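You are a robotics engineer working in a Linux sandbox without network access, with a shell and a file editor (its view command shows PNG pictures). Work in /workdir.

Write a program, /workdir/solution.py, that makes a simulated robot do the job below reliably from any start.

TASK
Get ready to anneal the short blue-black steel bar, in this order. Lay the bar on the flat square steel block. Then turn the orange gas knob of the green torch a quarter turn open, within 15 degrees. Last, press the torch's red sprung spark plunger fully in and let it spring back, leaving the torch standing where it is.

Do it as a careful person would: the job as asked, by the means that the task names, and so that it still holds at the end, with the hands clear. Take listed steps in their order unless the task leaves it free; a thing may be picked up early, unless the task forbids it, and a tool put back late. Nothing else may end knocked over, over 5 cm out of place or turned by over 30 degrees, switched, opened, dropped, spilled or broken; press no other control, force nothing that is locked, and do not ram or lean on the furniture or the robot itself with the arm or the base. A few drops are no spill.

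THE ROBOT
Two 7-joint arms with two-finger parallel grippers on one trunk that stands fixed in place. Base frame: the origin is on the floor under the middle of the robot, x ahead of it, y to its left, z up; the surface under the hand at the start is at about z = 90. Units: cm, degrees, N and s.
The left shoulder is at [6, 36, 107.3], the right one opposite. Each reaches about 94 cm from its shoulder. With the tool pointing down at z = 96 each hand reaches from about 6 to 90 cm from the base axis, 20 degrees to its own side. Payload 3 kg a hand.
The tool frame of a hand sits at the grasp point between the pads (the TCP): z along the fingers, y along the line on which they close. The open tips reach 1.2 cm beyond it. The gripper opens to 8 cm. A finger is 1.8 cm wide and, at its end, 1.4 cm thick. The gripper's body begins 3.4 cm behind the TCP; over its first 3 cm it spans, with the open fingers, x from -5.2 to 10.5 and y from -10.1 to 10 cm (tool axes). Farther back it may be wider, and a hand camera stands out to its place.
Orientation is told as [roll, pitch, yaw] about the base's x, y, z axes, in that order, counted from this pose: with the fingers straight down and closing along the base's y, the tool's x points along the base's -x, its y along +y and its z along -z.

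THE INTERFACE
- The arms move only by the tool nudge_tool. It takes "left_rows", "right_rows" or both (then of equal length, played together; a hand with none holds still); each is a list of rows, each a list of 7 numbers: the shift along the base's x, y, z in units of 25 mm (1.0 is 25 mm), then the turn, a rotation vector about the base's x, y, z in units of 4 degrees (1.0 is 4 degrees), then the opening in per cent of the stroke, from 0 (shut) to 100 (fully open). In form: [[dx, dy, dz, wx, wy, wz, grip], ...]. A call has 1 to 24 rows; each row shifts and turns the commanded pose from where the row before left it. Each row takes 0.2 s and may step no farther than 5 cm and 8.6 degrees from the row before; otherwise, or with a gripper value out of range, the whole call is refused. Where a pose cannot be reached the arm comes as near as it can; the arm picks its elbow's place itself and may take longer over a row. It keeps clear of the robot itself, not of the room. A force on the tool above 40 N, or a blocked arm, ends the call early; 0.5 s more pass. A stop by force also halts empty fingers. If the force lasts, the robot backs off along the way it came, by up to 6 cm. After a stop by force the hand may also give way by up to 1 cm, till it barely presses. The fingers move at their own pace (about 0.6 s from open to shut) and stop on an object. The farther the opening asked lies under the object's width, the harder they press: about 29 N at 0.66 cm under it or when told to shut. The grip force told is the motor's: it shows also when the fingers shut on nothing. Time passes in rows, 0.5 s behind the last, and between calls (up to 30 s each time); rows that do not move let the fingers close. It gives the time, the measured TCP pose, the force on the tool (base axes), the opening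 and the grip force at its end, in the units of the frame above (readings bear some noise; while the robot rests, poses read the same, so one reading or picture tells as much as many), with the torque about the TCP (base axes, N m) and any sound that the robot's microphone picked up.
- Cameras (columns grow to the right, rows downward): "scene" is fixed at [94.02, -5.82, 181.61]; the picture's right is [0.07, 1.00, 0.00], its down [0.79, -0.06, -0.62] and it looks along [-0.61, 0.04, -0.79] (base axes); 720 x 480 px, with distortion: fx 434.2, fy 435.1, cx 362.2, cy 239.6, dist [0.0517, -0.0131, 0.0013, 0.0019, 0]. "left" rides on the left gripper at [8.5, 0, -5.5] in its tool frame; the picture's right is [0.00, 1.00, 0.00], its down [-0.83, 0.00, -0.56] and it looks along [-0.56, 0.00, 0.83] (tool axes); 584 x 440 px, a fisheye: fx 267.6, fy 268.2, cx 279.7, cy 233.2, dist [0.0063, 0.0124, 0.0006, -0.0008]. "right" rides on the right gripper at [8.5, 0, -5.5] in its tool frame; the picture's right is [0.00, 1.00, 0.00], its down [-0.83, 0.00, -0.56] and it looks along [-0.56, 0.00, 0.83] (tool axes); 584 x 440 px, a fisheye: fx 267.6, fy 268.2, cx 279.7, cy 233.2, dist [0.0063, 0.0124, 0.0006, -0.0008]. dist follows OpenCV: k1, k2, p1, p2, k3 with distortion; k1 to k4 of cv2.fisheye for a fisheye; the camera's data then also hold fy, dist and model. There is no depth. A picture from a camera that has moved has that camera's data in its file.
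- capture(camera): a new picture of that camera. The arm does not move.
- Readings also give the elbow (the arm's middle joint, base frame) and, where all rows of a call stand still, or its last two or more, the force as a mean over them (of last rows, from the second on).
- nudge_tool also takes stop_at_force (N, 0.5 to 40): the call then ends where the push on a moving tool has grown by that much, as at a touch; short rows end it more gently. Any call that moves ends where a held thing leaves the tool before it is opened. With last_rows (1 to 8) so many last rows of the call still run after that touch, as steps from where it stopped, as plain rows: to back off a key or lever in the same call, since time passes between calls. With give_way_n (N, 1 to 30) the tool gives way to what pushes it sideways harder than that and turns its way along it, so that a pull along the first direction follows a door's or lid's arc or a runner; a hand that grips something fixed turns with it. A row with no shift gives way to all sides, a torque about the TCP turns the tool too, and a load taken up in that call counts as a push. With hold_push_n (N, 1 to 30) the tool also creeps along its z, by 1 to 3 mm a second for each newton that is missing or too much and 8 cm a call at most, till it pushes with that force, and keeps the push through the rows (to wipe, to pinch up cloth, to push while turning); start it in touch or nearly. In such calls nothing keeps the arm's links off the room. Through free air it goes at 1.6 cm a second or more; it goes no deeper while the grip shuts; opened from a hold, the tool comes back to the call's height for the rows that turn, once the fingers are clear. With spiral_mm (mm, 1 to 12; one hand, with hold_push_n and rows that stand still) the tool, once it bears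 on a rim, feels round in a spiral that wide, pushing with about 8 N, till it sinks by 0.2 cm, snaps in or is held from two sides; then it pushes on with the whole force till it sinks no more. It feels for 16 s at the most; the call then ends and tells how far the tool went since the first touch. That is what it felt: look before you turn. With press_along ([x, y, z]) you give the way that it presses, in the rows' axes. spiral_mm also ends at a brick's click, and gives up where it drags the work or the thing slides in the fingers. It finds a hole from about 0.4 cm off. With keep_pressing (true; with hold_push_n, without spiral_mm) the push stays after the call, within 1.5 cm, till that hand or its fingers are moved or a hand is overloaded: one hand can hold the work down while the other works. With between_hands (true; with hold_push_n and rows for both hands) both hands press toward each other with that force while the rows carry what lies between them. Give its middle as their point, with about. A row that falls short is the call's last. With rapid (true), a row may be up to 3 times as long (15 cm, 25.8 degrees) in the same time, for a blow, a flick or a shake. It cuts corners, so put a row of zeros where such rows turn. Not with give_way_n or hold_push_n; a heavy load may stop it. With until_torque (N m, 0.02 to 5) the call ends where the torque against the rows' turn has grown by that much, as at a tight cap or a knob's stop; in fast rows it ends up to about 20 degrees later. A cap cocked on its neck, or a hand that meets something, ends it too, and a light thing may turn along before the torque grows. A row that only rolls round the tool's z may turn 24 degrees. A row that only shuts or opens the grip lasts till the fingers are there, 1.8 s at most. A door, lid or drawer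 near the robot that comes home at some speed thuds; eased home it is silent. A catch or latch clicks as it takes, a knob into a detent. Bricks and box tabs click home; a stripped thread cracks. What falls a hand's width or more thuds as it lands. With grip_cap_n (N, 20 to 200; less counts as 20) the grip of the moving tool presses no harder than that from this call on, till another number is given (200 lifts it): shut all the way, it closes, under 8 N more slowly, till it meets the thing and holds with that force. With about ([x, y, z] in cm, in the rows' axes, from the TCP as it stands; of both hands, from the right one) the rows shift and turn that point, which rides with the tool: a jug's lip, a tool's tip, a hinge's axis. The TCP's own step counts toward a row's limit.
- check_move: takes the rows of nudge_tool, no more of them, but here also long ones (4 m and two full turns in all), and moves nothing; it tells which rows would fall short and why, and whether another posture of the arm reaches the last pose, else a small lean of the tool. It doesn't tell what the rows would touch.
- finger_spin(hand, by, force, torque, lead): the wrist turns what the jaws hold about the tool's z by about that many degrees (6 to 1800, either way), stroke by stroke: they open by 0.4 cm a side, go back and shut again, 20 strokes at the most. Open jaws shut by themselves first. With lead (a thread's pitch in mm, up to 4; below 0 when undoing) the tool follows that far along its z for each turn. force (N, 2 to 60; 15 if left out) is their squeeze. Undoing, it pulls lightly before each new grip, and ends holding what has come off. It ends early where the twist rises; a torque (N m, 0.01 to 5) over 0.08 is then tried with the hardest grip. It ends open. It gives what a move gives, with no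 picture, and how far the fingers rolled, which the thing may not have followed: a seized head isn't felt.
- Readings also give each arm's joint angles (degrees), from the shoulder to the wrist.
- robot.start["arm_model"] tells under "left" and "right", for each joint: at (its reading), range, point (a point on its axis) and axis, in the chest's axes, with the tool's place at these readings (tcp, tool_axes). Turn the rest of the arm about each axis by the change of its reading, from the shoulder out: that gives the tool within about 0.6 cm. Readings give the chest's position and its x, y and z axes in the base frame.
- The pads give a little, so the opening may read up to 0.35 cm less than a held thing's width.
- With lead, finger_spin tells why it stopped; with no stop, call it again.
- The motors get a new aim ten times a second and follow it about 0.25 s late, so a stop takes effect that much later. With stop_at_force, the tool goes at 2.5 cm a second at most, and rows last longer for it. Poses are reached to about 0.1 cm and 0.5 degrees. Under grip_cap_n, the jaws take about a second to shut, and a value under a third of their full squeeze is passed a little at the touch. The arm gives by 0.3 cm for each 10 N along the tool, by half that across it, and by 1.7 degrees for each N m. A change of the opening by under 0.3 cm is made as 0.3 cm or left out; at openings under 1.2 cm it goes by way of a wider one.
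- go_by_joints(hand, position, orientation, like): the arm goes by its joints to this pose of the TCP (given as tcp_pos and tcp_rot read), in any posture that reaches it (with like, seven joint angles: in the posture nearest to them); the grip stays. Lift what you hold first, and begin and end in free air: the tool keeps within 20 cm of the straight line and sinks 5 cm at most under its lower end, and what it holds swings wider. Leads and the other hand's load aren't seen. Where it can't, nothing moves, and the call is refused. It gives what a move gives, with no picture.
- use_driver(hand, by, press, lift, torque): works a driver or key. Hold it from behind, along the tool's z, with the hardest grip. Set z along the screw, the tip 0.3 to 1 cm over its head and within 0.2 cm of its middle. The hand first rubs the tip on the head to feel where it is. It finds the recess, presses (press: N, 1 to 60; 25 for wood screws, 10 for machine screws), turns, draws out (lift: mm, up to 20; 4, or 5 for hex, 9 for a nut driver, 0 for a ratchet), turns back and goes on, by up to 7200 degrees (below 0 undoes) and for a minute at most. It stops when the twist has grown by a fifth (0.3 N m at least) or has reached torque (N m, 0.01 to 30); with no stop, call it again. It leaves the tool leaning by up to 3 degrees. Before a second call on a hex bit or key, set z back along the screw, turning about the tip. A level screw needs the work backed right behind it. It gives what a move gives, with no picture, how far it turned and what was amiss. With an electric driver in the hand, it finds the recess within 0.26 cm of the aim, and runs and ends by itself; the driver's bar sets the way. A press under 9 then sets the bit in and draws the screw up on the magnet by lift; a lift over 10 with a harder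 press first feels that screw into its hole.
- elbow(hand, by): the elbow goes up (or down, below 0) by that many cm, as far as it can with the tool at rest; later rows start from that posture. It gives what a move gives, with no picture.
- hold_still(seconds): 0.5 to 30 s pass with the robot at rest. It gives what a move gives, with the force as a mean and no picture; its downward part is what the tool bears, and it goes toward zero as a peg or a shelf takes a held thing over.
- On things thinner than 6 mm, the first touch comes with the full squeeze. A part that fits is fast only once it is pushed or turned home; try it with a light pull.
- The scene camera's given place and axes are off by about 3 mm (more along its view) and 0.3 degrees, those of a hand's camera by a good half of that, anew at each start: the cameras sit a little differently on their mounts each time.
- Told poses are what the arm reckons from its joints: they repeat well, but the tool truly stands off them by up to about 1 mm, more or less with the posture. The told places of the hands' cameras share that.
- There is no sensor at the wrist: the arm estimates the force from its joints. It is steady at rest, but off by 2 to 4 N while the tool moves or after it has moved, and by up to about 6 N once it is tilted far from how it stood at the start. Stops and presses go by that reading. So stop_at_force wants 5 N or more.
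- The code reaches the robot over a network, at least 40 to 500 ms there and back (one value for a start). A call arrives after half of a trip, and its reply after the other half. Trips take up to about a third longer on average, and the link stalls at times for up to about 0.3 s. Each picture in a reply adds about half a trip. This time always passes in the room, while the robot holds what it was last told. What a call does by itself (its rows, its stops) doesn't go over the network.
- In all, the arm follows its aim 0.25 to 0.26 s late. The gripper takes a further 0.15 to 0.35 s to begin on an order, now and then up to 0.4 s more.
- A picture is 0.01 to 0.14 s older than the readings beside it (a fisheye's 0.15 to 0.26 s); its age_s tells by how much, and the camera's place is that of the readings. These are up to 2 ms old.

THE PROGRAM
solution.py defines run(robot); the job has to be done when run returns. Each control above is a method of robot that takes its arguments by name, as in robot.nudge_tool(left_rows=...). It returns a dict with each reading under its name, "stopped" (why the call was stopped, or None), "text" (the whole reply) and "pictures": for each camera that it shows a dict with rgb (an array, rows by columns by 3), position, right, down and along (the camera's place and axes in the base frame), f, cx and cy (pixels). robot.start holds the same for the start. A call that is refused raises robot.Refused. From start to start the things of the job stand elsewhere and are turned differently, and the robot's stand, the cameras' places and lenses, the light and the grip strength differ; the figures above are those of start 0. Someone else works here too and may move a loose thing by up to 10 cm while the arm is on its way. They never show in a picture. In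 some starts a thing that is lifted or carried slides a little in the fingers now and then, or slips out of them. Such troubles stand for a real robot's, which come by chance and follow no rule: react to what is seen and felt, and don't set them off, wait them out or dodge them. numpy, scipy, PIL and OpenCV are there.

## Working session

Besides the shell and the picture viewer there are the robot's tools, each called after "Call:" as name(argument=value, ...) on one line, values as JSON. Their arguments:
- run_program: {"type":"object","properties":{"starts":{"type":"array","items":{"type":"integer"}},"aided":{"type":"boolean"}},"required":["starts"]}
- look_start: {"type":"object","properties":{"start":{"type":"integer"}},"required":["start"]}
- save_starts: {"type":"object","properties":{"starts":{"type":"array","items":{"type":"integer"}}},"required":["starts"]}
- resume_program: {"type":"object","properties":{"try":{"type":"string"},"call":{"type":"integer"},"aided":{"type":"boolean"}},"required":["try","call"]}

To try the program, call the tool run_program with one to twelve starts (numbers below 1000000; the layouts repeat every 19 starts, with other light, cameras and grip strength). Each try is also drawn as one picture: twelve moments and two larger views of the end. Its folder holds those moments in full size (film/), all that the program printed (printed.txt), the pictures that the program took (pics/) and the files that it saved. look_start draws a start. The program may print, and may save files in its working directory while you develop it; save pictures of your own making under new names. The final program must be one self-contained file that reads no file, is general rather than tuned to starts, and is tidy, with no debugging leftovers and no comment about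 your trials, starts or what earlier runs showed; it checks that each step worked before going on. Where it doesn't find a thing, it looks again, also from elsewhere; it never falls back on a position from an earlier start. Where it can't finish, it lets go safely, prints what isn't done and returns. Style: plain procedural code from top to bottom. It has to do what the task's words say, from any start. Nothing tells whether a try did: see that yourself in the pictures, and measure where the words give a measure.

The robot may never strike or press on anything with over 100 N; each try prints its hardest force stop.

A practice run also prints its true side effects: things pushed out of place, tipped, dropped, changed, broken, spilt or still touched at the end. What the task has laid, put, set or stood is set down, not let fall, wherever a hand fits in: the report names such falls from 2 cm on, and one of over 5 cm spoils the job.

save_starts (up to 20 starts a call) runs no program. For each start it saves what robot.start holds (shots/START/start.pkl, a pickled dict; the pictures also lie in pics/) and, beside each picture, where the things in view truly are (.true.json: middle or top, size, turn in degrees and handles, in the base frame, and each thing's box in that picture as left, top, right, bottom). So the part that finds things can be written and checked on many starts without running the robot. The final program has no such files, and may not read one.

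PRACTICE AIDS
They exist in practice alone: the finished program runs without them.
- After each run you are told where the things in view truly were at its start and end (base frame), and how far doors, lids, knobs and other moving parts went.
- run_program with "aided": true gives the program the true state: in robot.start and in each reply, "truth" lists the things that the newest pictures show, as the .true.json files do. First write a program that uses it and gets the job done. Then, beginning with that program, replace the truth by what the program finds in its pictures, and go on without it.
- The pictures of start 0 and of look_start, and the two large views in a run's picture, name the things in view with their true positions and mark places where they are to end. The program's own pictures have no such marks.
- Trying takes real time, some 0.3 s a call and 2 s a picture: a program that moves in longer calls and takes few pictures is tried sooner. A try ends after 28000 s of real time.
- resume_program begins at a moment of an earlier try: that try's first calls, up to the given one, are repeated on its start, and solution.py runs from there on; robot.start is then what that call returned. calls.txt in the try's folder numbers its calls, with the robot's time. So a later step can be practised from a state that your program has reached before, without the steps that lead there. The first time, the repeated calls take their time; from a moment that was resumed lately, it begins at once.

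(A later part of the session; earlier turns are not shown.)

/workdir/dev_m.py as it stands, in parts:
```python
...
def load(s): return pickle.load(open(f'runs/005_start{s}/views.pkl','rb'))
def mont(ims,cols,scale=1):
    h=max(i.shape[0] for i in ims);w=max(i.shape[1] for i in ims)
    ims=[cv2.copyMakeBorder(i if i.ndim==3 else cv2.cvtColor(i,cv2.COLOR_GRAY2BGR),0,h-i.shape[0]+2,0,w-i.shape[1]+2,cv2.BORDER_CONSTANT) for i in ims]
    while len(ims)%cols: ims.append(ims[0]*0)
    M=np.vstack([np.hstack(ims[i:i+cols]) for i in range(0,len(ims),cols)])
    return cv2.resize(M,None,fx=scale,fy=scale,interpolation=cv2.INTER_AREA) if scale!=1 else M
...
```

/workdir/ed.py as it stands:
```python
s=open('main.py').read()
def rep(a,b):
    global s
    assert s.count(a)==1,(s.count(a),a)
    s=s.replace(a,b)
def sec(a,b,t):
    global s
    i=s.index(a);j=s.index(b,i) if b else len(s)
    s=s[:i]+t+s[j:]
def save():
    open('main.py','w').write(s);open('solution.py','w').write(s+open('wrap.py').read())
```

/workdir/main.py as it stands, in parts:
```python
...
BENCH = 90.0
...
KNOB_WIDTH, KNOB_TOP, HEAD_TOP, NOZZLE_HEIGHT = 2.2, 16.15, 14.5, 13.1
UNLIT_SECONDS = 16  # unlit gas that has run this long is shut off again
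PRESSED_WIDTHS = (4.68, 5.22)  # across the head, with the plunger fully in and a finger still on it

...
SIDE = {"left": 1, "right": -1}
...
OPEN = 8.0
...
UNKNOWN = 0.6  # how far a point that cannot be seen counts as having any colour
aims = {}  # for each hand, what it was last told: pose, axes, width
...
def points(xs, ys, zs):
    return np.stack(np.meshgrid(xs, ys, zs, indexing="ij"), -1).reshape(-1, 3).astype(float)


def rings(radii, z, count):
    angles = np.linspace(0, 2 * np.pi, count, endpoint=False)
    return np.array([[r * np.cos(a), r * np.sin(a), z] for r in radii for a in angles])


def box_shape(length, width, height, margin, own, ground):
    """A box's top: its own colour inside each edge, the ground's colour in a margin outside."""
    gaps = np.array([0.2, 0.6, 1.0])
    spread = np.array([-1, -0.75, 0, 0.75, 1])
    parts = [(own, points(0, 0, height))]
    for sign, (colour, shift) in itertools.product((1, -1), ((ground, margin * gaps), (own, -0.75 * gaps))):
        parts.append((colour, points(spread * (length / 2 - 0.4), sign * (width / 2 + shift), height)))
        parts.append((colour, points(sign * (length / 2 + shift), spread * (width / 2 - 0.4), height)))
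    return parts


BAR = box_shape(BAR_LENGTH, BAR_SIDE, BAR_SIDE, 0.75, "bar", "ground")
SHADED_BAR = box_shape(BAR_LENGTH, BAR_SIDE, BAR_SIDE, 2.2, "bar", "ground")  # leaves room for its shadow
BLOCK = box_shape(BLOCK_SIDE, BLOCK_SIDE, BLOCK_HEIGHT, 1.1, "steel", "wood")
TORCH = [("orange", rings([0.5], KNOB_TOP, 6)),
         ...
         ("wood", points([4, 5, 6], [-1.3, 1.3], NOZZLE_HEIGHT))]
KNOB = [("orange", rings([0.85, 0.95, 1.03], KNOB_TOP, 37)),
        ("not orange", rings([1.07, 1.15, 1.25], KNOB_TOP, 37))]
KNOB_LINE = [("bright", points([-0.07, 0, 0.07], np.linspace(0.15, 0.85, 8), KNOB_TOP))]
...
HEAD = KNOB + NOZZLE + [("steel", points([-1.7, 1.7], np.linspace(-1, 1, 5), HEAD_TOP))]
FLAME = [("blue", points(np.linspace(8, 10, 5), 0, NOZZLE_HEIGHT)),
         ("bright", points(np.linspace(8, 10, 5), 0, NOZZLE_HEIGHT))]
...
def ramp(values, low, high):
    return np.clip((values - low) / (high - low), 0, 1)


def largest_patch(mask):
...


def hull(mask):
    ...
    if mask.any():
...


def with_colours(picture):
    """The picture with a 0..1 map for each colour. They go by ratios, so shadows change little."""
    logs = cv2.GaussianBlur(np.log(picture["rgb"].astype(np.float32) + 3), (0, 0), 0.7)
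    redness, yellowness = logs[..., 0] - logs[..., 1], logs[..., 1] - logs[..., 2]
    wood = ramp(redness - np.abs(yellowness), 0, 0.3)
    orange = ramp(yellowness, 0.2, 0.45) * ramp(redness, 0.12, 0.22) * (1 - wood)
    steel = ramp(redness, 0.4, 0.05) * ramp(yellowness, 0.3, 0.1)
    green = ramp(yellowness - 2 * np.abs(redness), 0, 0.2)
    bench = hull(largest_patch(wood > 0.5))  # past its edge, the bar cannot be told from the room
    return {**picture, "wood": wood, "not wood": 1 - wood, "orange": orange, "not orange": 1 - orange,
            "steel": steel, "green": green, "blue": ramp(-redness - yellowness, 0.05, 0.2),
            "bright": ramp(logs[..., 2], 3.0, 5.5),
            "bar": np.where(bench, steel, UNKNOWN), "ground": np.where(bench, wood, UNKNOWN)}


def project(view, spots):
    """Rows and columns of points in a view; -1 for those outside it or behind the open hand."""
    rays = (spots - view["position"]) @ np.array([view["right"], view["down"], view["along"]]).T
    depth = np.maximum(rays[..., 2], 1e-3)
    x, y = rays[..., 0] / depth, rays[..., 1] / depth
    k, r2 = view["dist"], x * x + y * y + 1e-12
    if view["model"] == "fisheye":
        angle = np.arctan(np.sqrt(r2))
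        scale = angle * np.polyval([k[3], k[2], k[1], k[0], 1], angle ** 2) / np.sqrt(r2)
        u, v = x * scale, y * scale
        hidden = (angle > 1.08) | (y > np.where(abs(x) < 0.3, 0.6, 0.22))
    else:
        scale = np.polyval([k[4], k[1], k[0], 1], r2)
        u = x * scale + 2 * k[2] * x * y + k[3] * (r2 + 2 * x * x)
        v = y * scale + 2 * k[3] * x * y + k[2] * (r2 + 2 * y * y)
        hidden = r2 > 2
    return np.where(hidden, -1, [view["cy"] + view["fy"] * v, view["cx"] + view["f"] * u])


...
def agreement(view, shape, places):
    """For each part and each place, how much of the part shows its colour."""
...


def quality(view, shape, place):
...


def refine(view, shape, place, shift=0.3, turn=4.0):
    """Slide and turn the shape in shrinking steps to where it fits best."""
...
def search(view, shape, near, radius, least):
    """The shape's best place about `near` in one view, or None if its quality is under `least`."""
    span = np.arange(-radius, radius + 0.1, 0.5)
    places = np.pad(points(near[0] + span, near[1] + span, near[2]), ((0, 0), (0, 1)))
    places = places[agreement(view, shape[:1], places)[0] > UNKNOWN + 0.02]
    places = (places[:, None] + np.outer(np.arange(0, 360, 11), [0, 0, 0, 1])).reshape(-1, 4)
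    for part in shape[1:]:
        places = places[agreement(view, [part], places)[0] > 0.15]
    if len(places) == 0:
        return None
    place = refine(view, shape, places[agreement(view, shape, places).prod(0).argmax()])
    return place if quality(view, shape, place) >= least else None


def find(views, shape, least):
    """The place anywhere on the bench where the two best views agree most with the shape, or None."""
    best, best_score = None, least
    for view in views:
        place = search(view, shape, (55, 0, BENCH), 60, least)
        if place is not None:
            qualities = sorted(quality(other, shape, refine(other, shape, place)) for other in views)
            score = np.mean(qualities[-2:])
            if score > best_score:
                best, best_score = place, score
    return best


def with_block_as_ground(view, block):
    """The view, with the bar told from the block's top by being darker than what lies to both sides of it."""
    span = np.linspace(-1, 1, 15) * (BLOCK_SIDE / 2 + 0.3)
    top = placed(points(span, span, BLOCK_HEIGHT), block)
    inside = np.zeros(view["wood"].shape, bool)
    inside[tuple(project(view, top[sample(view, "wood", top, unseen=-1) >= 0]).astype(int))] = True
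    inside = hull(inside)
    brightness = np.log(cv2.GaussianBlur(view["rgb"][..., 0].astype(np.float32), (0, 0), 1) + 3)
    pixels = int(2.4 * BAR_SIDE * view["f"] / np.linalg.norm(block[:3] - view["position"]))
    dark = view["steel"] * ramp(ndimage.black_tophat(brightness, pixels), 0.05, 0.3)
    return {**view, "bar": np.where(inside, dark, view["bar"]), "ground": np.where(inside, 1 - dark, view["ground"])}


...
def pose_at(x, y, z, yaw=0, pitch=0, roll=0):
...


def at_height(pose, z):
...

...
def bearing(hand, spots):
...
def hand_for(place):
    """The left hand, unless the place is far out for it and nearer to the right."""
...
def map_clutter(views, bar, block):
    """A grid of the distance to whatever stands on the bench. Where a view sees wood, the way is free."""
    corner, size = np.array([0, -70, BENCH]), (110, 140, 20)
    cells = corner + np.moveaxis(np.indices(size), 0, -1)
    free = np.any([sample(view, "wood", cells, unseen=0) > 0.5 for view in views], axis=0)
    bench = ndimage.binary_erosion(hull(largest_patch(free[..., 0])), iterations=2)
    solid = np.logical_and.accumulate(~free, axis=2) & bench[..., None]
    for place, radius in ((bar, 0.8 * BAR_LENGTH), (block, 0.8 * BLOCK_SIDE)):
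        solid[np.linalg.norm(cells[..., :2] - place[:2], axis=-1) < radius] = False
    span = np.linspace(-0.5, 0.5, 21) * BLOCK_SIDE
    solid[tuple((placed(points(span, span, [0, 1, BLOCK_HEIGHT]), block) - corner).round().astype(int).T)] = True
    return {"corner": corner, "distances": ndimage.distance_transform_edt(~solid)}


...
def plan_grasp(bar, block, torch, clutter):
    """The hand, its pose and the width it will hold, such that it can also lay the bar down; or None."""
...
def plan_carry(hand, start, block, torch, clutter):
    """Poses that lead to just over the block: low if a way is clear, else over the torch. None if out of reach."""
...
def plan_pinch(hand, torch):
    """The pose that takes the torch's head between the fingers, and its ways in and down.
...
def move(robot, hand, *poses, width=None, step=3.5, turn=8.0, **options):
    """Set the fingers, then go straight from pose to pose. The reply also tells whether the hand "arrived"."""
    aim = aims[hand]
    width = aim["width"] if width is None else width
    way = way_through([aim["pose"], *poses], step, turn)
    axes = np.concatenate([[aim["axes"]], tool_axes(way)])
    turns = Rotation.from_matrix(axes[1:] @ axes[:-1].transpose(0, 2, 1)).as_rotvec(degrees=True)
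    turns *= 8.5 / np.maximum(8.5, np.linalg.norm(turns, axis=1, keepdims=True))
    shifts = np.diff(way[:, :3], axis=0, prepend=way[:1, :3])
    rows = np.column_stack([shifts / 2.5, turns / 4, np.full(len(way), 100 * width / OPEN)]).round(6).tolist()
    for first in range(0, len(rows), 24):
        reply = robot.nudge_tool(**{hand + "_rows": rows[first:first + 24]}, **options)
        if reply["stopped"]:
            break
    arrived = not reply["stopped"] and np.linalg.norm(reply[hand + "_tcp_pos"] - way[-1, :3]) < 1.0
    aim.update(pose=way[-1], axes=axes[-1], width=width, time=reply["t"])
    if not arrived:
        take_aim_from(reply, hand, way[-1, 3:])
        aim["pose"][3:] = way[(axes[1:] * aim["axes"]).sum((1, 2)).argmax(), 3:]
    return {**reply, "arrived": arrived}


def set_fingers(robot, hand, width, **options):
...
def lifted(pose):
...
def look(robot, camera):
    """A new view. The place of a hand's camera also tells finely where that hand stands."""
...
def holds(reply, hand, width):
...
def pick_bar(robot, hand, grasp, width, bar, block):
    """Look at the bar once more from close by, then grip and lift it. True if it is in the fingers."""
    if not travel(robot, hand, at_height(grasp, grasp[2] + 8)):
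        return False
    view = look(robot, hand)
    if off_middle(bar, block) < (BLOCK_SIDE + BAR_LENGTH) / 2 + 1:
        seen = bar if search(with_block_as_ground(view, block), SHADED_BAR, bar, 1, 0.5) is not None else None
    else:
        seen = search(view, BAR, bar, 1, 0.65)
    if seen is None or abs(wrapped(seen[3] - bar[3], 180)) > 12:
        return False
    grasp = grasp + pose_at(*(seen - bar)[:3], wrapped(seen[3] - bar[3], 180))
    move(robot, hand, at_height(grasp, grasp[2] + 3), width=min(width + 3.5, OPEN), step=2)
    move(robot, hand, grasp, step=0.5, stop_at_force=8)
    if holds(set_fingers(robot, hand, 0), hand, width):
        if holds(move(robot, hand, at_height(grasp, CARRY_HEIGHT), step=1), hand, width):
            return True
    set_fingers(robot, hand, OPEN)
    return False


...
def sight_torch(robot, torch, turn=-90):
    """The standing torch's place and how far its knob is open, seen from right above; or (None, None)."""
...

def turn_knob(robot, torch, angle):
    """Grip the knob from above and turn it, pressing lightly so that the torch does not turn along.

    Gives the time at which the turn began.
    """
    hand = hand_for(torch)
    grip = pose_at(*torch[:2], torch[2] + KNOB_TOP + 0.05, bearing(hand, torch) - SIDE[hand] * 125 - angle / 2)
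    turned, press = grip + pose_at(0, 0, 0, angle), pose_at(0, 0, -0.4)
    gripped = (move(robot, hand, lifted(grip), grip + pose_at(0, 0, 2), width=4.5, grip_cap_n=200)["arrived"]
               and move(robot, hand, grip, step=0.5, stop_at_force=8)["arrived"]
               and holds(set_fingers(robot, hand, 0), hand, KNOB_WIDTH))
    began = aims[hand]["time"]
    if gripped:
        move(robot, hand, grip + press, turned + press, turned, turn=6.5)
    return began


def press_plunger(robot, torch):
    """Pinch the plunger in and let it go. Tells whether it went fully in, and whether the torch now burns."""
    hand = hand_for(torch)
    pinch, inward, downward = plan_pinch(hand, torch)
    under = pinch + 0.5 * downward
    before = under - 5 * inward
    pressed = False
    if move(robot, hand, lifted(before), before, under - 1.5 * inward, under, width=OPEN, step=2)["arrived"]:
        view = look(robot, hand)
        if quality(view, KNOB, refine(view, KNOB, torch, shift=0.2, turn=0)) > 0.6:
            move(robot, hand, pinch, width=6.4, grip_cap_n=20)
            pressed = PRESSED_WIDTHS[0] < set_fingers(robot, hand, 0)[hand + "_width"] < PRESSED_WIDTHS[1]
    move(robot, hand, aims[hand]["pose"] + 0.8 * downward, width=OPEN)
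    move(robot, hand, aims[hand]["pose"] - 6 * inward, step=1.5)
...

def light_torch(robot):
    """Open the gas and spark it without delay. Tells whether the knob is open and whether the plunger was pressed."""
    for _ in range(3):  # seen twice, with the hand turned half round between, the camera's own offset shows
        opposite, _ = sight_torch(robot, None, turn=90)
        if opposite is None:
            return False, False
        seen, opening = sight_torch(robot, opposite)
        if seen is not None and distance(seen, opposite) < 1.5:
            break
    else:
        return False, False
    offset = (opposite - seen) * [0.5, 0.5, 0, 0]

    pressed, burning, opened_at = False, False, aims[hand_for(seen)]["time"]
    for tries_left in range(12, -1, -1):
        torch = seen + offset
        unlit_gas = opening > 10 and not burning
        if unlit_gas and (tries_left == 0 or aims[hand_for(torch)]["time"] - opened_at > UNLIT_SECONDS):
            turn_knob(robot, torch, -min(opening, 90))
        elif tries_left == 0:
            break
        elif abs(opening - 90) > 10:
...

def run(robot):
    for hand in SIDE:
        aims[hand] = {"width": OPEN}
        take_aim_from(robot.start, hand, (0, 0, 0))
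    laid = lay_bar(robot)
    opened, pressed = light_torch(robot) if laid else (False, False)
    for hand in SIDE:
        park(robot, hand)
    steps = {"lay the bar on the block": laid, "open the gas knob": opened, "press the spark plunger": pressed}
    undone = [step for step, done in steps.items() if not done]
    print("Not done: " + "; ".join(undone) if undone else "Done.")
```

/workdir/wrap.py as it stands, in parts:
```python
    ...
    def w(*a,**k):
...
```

```bash
cd /workdir; for s in 193 196; do cat runs/016_start$s/printed.txt | tail -5; tail -4 runs/016_start$s/log.txt; ls runs/016_start$s runs/016_start$s/pics; done; head -8 runs/016_start190/calls.txt; cat runs/016_start193/pics/$(ls runs/016_start193/pics | grep json | tail -1)
```

```text
  search (. BLOCK (55 0 90.00) 60 0.68)  -> [ 74.17  -3.3   90.   339.34]
  quality (. BLOCK [ 73.87  -3.44  90.   337.66])  -> 0.81
  quality (. BLOCK [ 74.17  -3.3   90.   339.34])  -> 0.73
  quality (. BLOCK [ 74.77  -2.73  90.   340.11])  -> 0.95
runs/016_start193:
calls.txt
film
film.png
log.txt
pics
printed.txt
solution.py

runs/016_start193/pics:
000_left.json
000_left.png
000_right.json
000_right.png
000_scene.json
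000_scene.png
003_left.json
003_left.png
004_right.json
004_right.png
005_scene.json
005_scene.png
  search (. BLOCK (55 0 90.00) 60 0.68)  -> [ 62.2   12.34  90.   306.08]
  quality (. BLOCK [ 62.45  12.76  90.   305.58])  -> 0.90
  quality (. BLOCK [ 62.2   12.34  90.   306.08])  -> 0.75
  quality (. BLOCK [ 62.77  13.5   90.   305.44])  -> 0.68
runs/016_start196:
calls.txt
film
film.png
log.txt
pics
printed.txt
solution.py

runs/016_start196/pics:
000_left.json
000_left.png
000_right.json
000_right.png
000_scene.json
000_scene.png
004_left.json
004_left.png
005_right.json
005_right.png
006_scene.json
006_scene.png
1 2.2 s nudge_tool
2 4.3 s nudge_tool
3 4.5 s capture
4 4.8 s capture
5 5.1 s capture
6 28.4 s nudge_tool
7 28.6 s capture
8 30.6 s nudge_tool
{"position": [144.03, -17.83, 188.88], "right": [0.193, 0.9812, 0.0], "down": [0.6277, -0.1235, -0.7686], "along": [-0.7542, 0.1483, -0.6397], "f": 630.2, "cx": 362.2, "cy": 239.6, "fy": 631.4, "dist": [0.0517, -0.0131, 0.0013, 0.0019, 0], "model": "radial", "age_s": 0.075}
```

```bash
cd /workdir && cat >> dev_m.py <<'E'
import glob
def runpics(d):
    out=[]
    for f in sorted(glob.glob(d+'/pics/*.json')):
        if 'true' in f or '/000_' in f: continue
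        p={k:(np.array(v) if isinstance(v,list) else v) for k,v in json.load(open(f)).items()};p['rgb']=cv2.imread(f[:-5]+'.png')[:,:,::-1];out.append(p)
    return out
E
cat > dev_a.py <<'E'
from dev_m import *
import main as S,resource,time
resource.setrlimit(resource.RLIMIT_AS,(2600<<20,)*2)
for s in (193,196):
    t=time.time();V=[S.with_colours(p) for p in runpics(f'runs/016_start{s}')]
    try: B,K,b=S.find(V,S.BLOCK,.68),S.find(V,S.TORCH,.5),S.find(V,S.BAR,.65)
    except MemoryError as e: print('MemoryError',e);continue
    t1=time.time();c=S.map_clutter(V,b,B);t2=time.time();g=S.plan_grasp(b,B,K,c);t3=time.time();w=S.plan_carry(g[0],S.at_height(g[1],S.CARRY_HEIGHT),B,K,c)
    print(B.round(1),K.round(1),b.round(1),np.diff([t,t1,t2,t3,time.time()]).round(1),resource.getrusage(0).ru_maxrss>>10,'MB')
E
python dev_a.py
python - <<'E'
from ed import *
sec('    bench = hull(largest_patch(wood','\n\ndef project','''    bench = hull(largest_patch(wood > 0.5))  # past its edge, steel cannot be told from the grey room
    return {**picture, "wood": np.where(bench, wood, UNKNOWN), "steel": np.where(bench, steel, UNKNOWN),
            "not wood": 1 - wood, "orange": orange, "not orange": 1 - orange, "green": green,
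            "blue": ramp(-redness - yellowness, 0.05, 0.2), "bright": ramp(logs[..., 2], 3.0, 5.5)}
''')
rep('margin, own, ground):','margin):');rep('"""A box\'s top: its own colour inside each edge, the ground\'s colour in a margin outside."""','"""A steel box\'s top: steel inside each edge, wood in a margin outside it."""')
rep('[(own, points(0','[("steel", points(0');rep('((ground, margin * gaps), (own,','(("wood", margin * gaps), ("steel",')
rep('0.75, "bar", "ground")','0.75)');rep('2.2, "bar", "ground")','2.2)');rep('1.1, "steel", "wood")','1.1)')
rep('{**view, "bar": np.where(inside, dark, view["bar"]), "ground": np.where(inside, 1 - dark, view["ground"])}','{**view, "steel": np.where(inside, dark, view["steel"]), "wood": np.where(inside, 1 - dark, view["wood"])}')
rep('"""The view, with the bar told from the block\'s top by being darker than what lies to both sides of it."""','"""The view, with the block\'s top counted like the wood, but for narrow dark things on it."""')
rep('cells, unseen=0) > 0.5','cells) > UNKNOWN + 0.02')
sec('    places = np.pad(points(near','    return place if quality','''    middles = np.pad(points(near[0] + span, near[1] + span, near[2]), ((0, 0), (0, 1)))
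    middles = middles[agreement(view, shape[:1], middles)[0] > UNKNOWN + 0.02]
    place, best_score = None, 0
    for yaw in range(0, 360, 11):
        places, scores = middles + [0, 0, 0, yaw], np.ones(len(middles))
        for part in shape:
            scores = scores * agreement(view, [part], places)[0]
            hopeful = scores > max(best_score, 0.01)
            places, scores = places[hopeful], scores[hopeful]
        if len(places):
            place, best_score = places[scores.argmax()], scores.max()
    if place is None:
        return None
    place = refine(view, shape, place)
''')
rep('rings([0.85, 0.95, 1.03], KNOB_TOP, 37)','rings([0.9, 1.0, 1.08], KNOB_TOP, 37)');rep('rings([1.07, 1.15, 1.25]','rings([1.14, 1.22, 1.32]')
save()
E
python dev_a.py; for s in 190 195 201 205 206 203; do echo == $s; grep -E "plan_|sight_torch|click|press_pl|turn_knob|KNOB|FLAME|SHADED|find_bar" runs/016_start$s/log.txt | sed -e 's/(.*) *\({.*}\)\? *->/ /' -e 's/  */ /g' | tr '\n' ';'; echo; done
```

```text
[ 74.8  -2.7  90.  340.1] [ 50.7  -9.9  90.  269.3] [ 48.7   7.4  90.  206.5] [13.8  0.1  0.   0.3] 1979 MB
[ 74.8  -2.7  90.  340.1] [ 50.7  -9.9  90.  269.3] [ 48.7   7.4  90.  206.5] [5.2 0.1 0.  0.4] 175 MB
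== 190
 plan_grasp (left [26.65 8.08 91.5 1.07 0. 0. ] 1.50); plan_carry ([ 48.03 10.12 95.7 -15.05 0. 0. ] [ 64.82 -3.32 95.7 -30.05 0. 0. ]); find_bar_at_block ([ 63.97 -3.24 92. 331.05] [ 63.54 -3.34 90. 327.95]); sight_torch ([ 40.58 -10.18 90. 269.11] -0.00); sight_torch ([ 40.47 -10.09 90. 269.75] 0.20); turn_knob 78.30; sight_torch ([ 40.45 -10.09 90. 270.98] 88.46); quality 0.89; move R(t94.3 True w5.02 F[-1.4, -1.3, -0.7] click); press_plunger (True True); sight_torch ([ 40.41 -10.21 90. 270.69] 88.25);
== 195
 plan_grasp (left [ 41.21 -2.43 91.5 -2.32 -15. 0. ] 6.20); plan_carry ([ 51.06 3.14 95.7 -123. -15. 0. ] [ 61.83 -0.11 95.7 -123. -15. 0. ]); find_bar_at_block ([ 62.28 -0.06 92. 327.17] [ 62.21 -0.1 90. 318.83]); sight_torch ([ 50.41 -9.94 90. 269.24] 0.86); sight_torch ([ 50.48 -9.94 90. 269.95] -0.16); turn_knob 76.40; sight_torch ([ 50.45 -10.02 90. 271.36] 88.81); quality 0.81; move R(t92.6 True w5.03 F[-2.3, 0.7, -0.7] click, click); press_plunger (True True); sight_torch ([ 50.52 -10.03 90. 269.81] 88.97);
== 201
 plan_grasp (right [44.28 17.53 91.5 42.41 0. 0. ] 1.50); plan_carry ([63.14 11.56 95.7 27.04 0. 0. ] [72.55 -5.76 95.7 12.04 0. 0. ]); find_bar_at_block ([72.63 -5.82 92. 11.3 ] [72.61 -5.69 90. 10.92]); sight_torch ([ 50.58 -9.94 90. 269.79] 0.03); sight_torch ([ 50.47 -10.16 90. 269.8 ] 0.04); turn_knob 85.60; sight_torch ([ 50.44 -10.01 90. 271.88] 88.01); quality 0.91; move R(t102.0 True w5.02 F[0.0, -0.2, -0.6] click); press_plunger (True True); sight_torch ([ 50.47 -10.06 90. 271.16] 87.50);
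== 205
 plan_grasp (left [ 36.76 -2.34 91.5 -55.88 -15. 0. ] 1.50); plan_carry ([ 55.24 5.06 95.7 -113.67 -15. 0. ] [ 64.1 -12.42 95.7 -113.67 -15. 0. ]); find_bar_at_block ([ 63.37 -12.16 92. 246.99] [ 63.75 -11.99 90. 165.27]); sight_torch ([ 45.72 -10.25 90. 269.2 ] 1.48); sight_torch ([ 45.5 -9.85 90. 270.21] 0.72); turn_knob 87.40; sight_torch ([ 45.46 -9.93 90. 271.9 ] 88.81); quality 0.90; move R(t104.1 True w5.0 F[-1.3, 1.8, -1.4] click, click); press_plunger (True True); sight_torch ([ 45.52 -10.03 90. 270.59] 87.98);
== 206
 plan_grasp (left [ 43.73 31.11 91.5 -51.6 0. 0. ] 1.50); plan_carry ([46.5 21.76 95.7 1.72 0. 0. ] [48.58 12.4 95.7 54.22 0. 0. ]); find_bar_at_block ([49.09 12.57 92. 54.53] [ 49.35 12.22 90. 154. ]); sight_torch ([ 40.32 -10.01 90. 268.49] 2.62); sight_torch ([ 40.68 -10.49 90. 270.58] 4.14); turn_knob 85.00; sight_torch ([ 40.74 -10.29 90. 271.28] 85.53); quality 0.62; move R(t101.4 True w5.02 F[-1.2, -0.7, -0.8] click, click); press_plunger (True True); sight_torch ([ 40.8 -10.31 90. 269.57] 84.65);
== 203
 plan_grasp (left [49.22 36.55 91.5 20.33 0. 0. ] 1.50); plan_carry ([58.07 25.53 95.7 49.54 0. 0. ] [66.8 14.24 95.7 79.54 0. 0. ]); find_bar_at_block ([67. 14.72 92. 77.94] [ 66.59 14.27 90. 352. ]); sight_torch ([ 50.49 -5.03 90. 269.76] -0.77); sight_torch ([ 50.34 -4.8 90. 269.55] -1.41); turn_knob 84.20; sight_torch ([ 50.32 -4.83 90. 270.33] 89.32); quality 0.89; move R(t101.3 True w5.03 F[-3.6, -0.3, 1.6] click, click); press_plunger (True True); sight_torch ([ 50.35 -4.85 90. 268.84] 90.18);Traceback (most recent call last):
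  File "/workdir/dev_a.py", line 8, in <module>
    t1=time.time();c=S.map_clutter(V,b,B);t2=time.time();g=S.plan_grasp(b,B,K,c);t3=time.time();w=S.plan_carry(g[0],S.at_height(g[1],S.CARRY_HEIGHT),B,K,c)
                     ~~~~~~~~~~~~~^^^^^^^
  File "/workdir/main.py", line 285, in map_clutter
    solid[np.linalg.norm(cells[..., :2] - place[:2], axis=-1) < radius] = False
                                          ~~~~~^^^^
TypeError: 'NoneType' object is not subscriptable
Traceback (most recent call last):
  File "/workdir/dev_a.py", line 8, in <module>
    t1=time.time();c=S.map_clutter(V,b,B);t2=time.time();g=S.plan_grasp(b,B,K,c);t3=time.time();w=S.plan_carry(g[0],S.at_height(g[1],S.CARRY_HEIGHT),B,K,c)
                     ~~~~~~~~~~~~~^^^^^^^
  File "/workdir/main.py", line 290, in map_clutter
    solid[np.linalg.norm(cells[..., :2] - place[:2], axis=-1) < radius] = False
                                          ~~~~~^^^^
TypeError: 'NoneType' object is not subscriptable
```

```bash
cd /workdir && cat >> dev_m.py <<'E'
def cmap(v): return (np.dstack([v['steel'],v['green']+v['orange'],v['wood']+v['orange']]).clip(0,1)*255).astype(np.uint8)
E
cat > dev_a.py <<'E'
from dev_m import *
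import main as S
np.set_printoptions(precision=2,suppress=True,linewidth=200)
V=[S.with_colours(p) for p in runpics('runs/016_start196')]
for sh,pl in ((S.BLOCK,[62.6,13.2,90,-144]),(S.BAR,[35.9,31.4,90,14])):
    print(S.find(V,sh,.65),[round(S.quality(v,sh,S.refine(v,sh,np.array(pl))),2) for v in V])
W=pickle.load(open('runs/016_start206/views.pkl','rb'))
W=[S.with_colours(w[1]) for w in W[-5:-1]]
V=[V[0],V[2],W[1],W[3]]
cv2.imwrite('v/m.png',mont([cv2.resize(v['rgb'][:,:,::-1],(584,440)) for v in V]+[cv2.resize(cmap(v),(584,440)) for v in V],4,.75))
E
python dev_a.py
```

```text
[ 62.45  12.75  90.   305.59] [0.9, 0.76, 0.97]
None [0.8, 0.38, 0.93]
```

View /workdir/v/m.png

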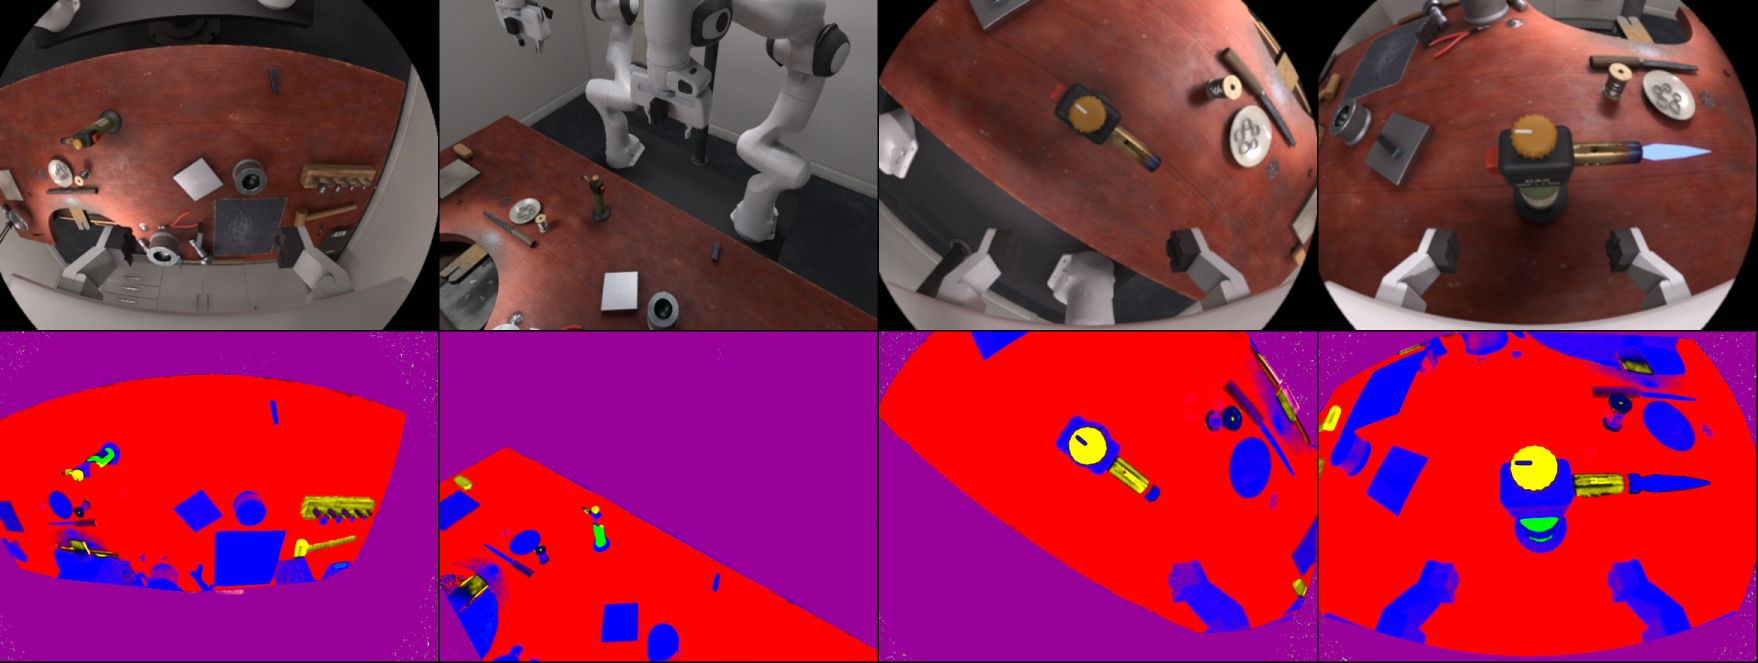

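```bash
cd /workdir && python - <<'E'
from ed import *
sec('def find(','def with_block_as','''def find(views, shape, least):
    """The shape's best place on the bench, or None. Two views have to agree on it, or one be very sure."""
    best, best_score = None, least
    for view in views:
        place = search(view, shape, (55, 0, BENCH), 60, least)
        if place is None:
            continue
        sightings = [(other, search(other, shape, place, 2, 0)) for other in views if other is not view]
        second = max((quality(other, shape, seen) for other, seen in sightings if seen is not None), default=0)
        first = quality(view, shape, place)
        score = max(0.6 * first + 0.4 * second, first - 0.18)
        if score > best_score:
            best, best_score = place, score
    return best


''')
rep('''        view = look(robot, hand)
        if quality(view, KNOB, refine(view, KNOB, torch, shift=0.2, turn=0)) > 0.6:
''','''        if search(look(robot, hand), KNOB, torch, 0.5, 0.4) is not None:
''')
save()
E
python dev_a.py; grep -E "move|capture" runs/016_start203/log.txt | tail -22 | cut -c1-200; grep -c . runs/016_start203/log.txt; grep -E "quality|search|find" runs/016_start203/log.txt | sed -n '30,60p'
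```

```text
[63.15 13.8  90.   35.67] [0.9, 0.76, 0.97]
[36.86 32.02 90.   13.  ] [0.8, 0.38, 0.93]
  capture 7 right t None
  capture 8 scene t None
   move ( left [ 42.04  15.97 131.98   0.     4.     0.  ] [ 54.27  -0.08 111.    47.01  17.     0.  ] [ 54.27  -0.08 111.    47.01  17.     0.  ] [ 54.27  -0.08 111.    47.01  17.     0.  ]) {'width'
   capture 9 left t None
   move ( left [ 54.28  -0.   111.    47.01  17.     0.  ] [  46.07   -9.82  111.   -132.68   17.      0.  ] [  46.07   -9.82  111.   -132.68   17.      0.  ] [  46.07   -9.82  111.   -132.68   17.   
   capture 10 left t None
  move ( left [  50.41   -4.91  111.   -212.65    0.      0.  ] [  50.41   -4.91  108.2  -212.65    0.      0.  ]) {'width': 4.5, 'grip_cap_n': 200} -> R(t80.8 True w4.5 F[1.0, -1.5, 1.4]  )
  move ( left [  50.41   -4.91  106.2  -212.65    0.      0.  ]) {'step': 0.5, 'stop_at_force': 8} -> R(t82.6 True w4.5 F[0.7, -1.7, 1.2]  )
  move ( left [  50.41   -4.91  106.2  -212.65    0.      0.  ]) {'width': 0} -> R(t84.2 True w2.02 F[0.6, -2.0, 1.2]  )
  move ( left [  50.41   -4.91  105.8  -212.65    0.      0.  ] [  50.41   -4.91  105.8  -122.65    0.      0.  ] [  50.41   -4.91  106.2  -122.65    0.      0.  ]) {'turn': 6.5} -> R(t88.8 True w2.02
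   move ( left [  50.41   -4.91  111.   -122.65    0.      0.  ] [  45.92   -9.6   111.   -132.62   17.      0.  ] [  45.92   -9.6   111.   -132.62   17.      0.  ] [  45.92   -9.6   111.   -132.62   
   capture 11 left t None
  move ( left [  45.36   -4.67  111.   -179.67   51.     -5.5 ] [  45.36   -4.67  104.52 -179.67   51.     -5.5 ] [  48.08   -4.66  102.32 -179.67   51.     -5.5 ] [  49.25   -4.65  101.37 -179.67   5
  capture 12 left t None
  move ( left [  49.56   -4.65  101.76 -179.67   51.     -5.5 ]) {'width': 6.4, 'grip_cap_n': 20} -> R(t99.7 True w6.38 F[-3.4, -0.8, 1.1]  )
  move ( left [  49.56   -4.65  101.76 -179.67   51.     -5.5 ]) {'width': 0} -> R(t101.3 True w5.03 F[-3.6, -0.3, 1.6]  click, click)
  move ( left [  49.06   -4.65  101.14 -179.67   51.     -5.5 ]) {'width': 8.0} -> R(t103.0 True w8.0 F[-1.3, -0.8, 1.7]  )
  move ( left [  44.4    -4.68  104.92 -179.67   51.     -5.5 ]) {'step': 1.5} -> R(t105.0 True w8.0 F[-2.7, -0.9, 0.0]  )
  capture 13 left t None
   move ( left [  44.44   -4.68  111.   -179.67   51.     -5.5 ] [  45.9    -9.62  111.   -132.66   17.      0.  ] [  45.9    -9.62  111.   -132.66   17.      0.  ] [  45.9    -9.62  111.   -132.66   
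   capture 14 left t None
 move ( left [  45.84   -9.67  111.08 -132.66   17.      0.  ] [ 36.  42. 135.   0.   0.   0.]) {'width': 8.0} -> R(t114.5 True w8.0 F[-0.2, -1.3, 1.9]  )
138
   quality (. BAR [49.22 36.55 90.   20.33])  -> 0.81
  search (. BAR (55 0 90.00) 60 0.65)  -> [49.22 36.55 90.   20.33]
  quality (. BAR [49.22 36.55 90.   20.33])  -> 0.81
  quality (. BAR [49.62 36.69 90.   25.55])  -> 0.47
  quality (. BAR [50.08 37.1  90.   19.01])  -> 0.87
   quality (. BAR [ 73.25 -36.39  90.   274.45])  -> 0.46
  search (. BAR (55 0 90.00) 60 0.65)  -> None
   quality (. BAR [ 50.08  37.1   90.   198.95])  -> 0.87
  search (. BAR (55 0 90.00) 60 0.65)  -> [ 50.08  37.1   90.   198.95]
  quality (. BAR [ 49.23  36.55  90.   200.33])  -> 0.80
  quality (. BAR [ 49.63  36.71  90.   205.55])  -> 0.46
  quality (. BAR [ 50.08  37.1   90.   198.95])  -> 0.87
 find ((. . .) BAR 0.65)  -> [49.22 36.55 90.   20.33]
   quality (. BAR [ 49.34  36.82  90.   199.54])  -> 0.94
  search (. BAR [49.22 36.55 90.   20.33] 1 0.65)  -> [ 49.34  36.82  90.   199.54]
  quality (. BLOCK [ 66.82  14.23  90.   352.26])  -> 0.69
   quality (. BLOCK [ 66.59  14.27  90.   352.  ])  -> 0.95
  search (. BLOCK [ 66.8   14.24  90.   351.4 ] 12 0.60)  -> [ 66.59  14.27  90.   352.  ]
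   quality (. other [67.   14.72 92.   77.94])  -> 0.95
  search (. other [ 66.59  14.27  92.   352.  ] 10 0.62)  -> [67.   14.72 92.   77.94]
 find_bar_at_block ( [ 66.8   14.24  90.   351.4 ])  -> ([67.   14.72 92.   77.94] [ 66.59  14.27  90.   352.  ])
    quality (. TORCH [ 49.96  -4.69  90.   275.58])  -> 0.71
   search (. TORCH (55 0 90.00) 60 0.50)  -> [ 49.96  -4.69  90.   275.58]
   quality (. TORCH [ 49.96  -4.69  90.   275.58])  -> 0.71
   quality (. TORCH [ 50.48  -4.47  90.   273.74])  -> 0.61
   quality (. TORCH [ 49.81  -4.86  90.   276.35])  -> 0.82
    quality (. TORCH [ 50.63  -4.12  90.   226.4 ])  -> 0.63
   search (. TORCH (55 0 90.00) 60 0.50)  -> [ 50.63  -4.12  90.   226.4 ]
   quality (. TORCH [ 50.08  -4.79  90.   229.75])  -> 0.36
   quality (. TORCH [ 50.63  -4.12  90.   226.4 ])  -> 0.63
   quality (. TORCH [ 50.63  -4.51  90.   221.69])  -> 0.60
```

```bash
cd /workdir && python - <<'E'
from ed import *
rep('UNLIT_SECONDS = 16  # unlit gas that has run this long is shut off again\n','')
rep(', width=width, time=reply["t"])',', width=width)')
rep('FLAME = [("blue",','FLAME = [("not wood",')
rep('"blue": ramp(-redness - yellowness, 0.05, 0.2), ','')
sec('def turn_knob','def light_torch','''def turn_knob(robot, torch, angle):
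    """Grip the knob from above and turn it, pressing lightly so that the torch does not turn along."""
    hand, angle = hand_for(torch), np.clip(angle, -90, 90)
    grip = pose_at(*torch[:2], torch[2] + KNOB_TOP + 0.05, bearing(hand, torch) - SIDE[hand] * 125 - angle / 2)
    turned, press = grip + pose_at(0, 0, 0, angle), pose_at(0, 0, -0.4)
    approach = lifted(aims[hand]["pose"]), lifted(grip), grip + pose_at(0, 0, 2)
    if (move(robot, hand, *approach, width=4.5, grip_cap_n=200)["arrived"]
            and move(robot, hand, grip, step=0.5, stop_at_force=8)["arrived"]
            and holds(set_fingers(robot, hand, 0), hand, KNOB_WIDTH)):
        move(robot, hand, grip + press, turned + press, turned, turn=6.5)


def press_plunger(robot, torch, lower):
    """Pinch the plunger in and let it go. Gives how far the fingers closed, and whether the torch now burns."""
    hand = hand_for(torch)
    pinch, inward, downward = plan_pinch(hand, torch)
    under = pinch + 0.5 * downward
    before = under - 5 * inward
    width = OPEN
    if (move(robot, hand, lifted(before), before, under - 1.5 * inward, under, width=OPEN, step=2)["arrived"]
            and search(look(robot, hand), KNOB, torch, 0.5, 0.4) is not None):
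        move(robot, hand, pinch + lower * downward, width=6.4, grip_cap_n=20)
        width = set_fingers(robot, hand, 0)[hand + "_width"]
    move(robot, hand, aims[hand]["pose"] + 0.8 * downward, width=OPEN)  # off the nozzle first, or it is dragged
    move(robot, hand, aims[hand]["pose"] - 6 * inward, step=1.5)
    view = look(robot, hand)
    return width, quality(view, FLAME, refine(view, FLAME, torch, shift=0, turn=3)) > 0.75


''')
sec('    pressed, burning, opened_at','def run(','''    pressed, burning, lower = False, False, 0.0
    for _ in range(10):
        torch = seen + offset
        if abs(opening - 90) > 10:
            turn_knob(robot, torch, 90 - opening)
            pressed = False
        elif pressed and burning:
            return True, True
        else:
            width, burning = press_plunger(robot, torch, lower)
            pressed = PRESSED_WIDTHS[0] < width < PRESSED_WIDTHS[1]
            lower = -0.2 if width < PRESSED_WIDTHS[0] else 0.0  # a finger that slid under the plunger aims higher
            if not burning:
                turn_knob(robot, torch, -opening)  # unlit gas must not be left running
        seen, opening = sight_torch(robot, seen)
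        if seen is None:
            return False, False
    if opening > 10 and not burning:
        turn_knob(robot, seen + offset, -opening)
    return burning and abs(opening - 90) <= 10, False


''')
save()
E
cat > dev_s.py <<'E'
import sys,glob,re
for d in sorted(glob.glob(f'runs/{sys.argv[1]}_*')):
    L=open(d+'/log.txt').read().split('\n');o=d[14:]+f'({int(d[14:])%19})'
    def res(k): return [l.split('-> ')[-1] for l in L if k in l]
    def q(k): return [L[i-1].split('-> ')[-1] if 'quality' in L[i-1] else '--' for i,l in enumerate(L) if 'search' in l and k in l]
    g=[re.sub(r'[\[\]\(\)]',' ',x).split() for x in res('plan_grasp')]
    print(o,[x[0][0]+x[5]+x[-1] if len(x)>1 else None for x in g],'hov',q(' 1 0.65'),'blk',[L[i+1].split('-> ')[-1] for i,l in enumerate(L[:-1]) if 'capture' in l and l.startswith('  c') and 'BLOCK' in L[i+1]],q('12 0.60'),'laid',q('10 0.62'),'head',min(q(' 5 0.60'),default=0),'in',q('0.50 0.40'),'fl',[L[i-1][-4:] for i,l in enumerate(L) if 'press_plunger' in l],res('press_pl'),[round(float(x)) for x in res('knob_opening')],'stops',[x[:60] for x in res(' False w')])
E
```

```text
(no output)
```

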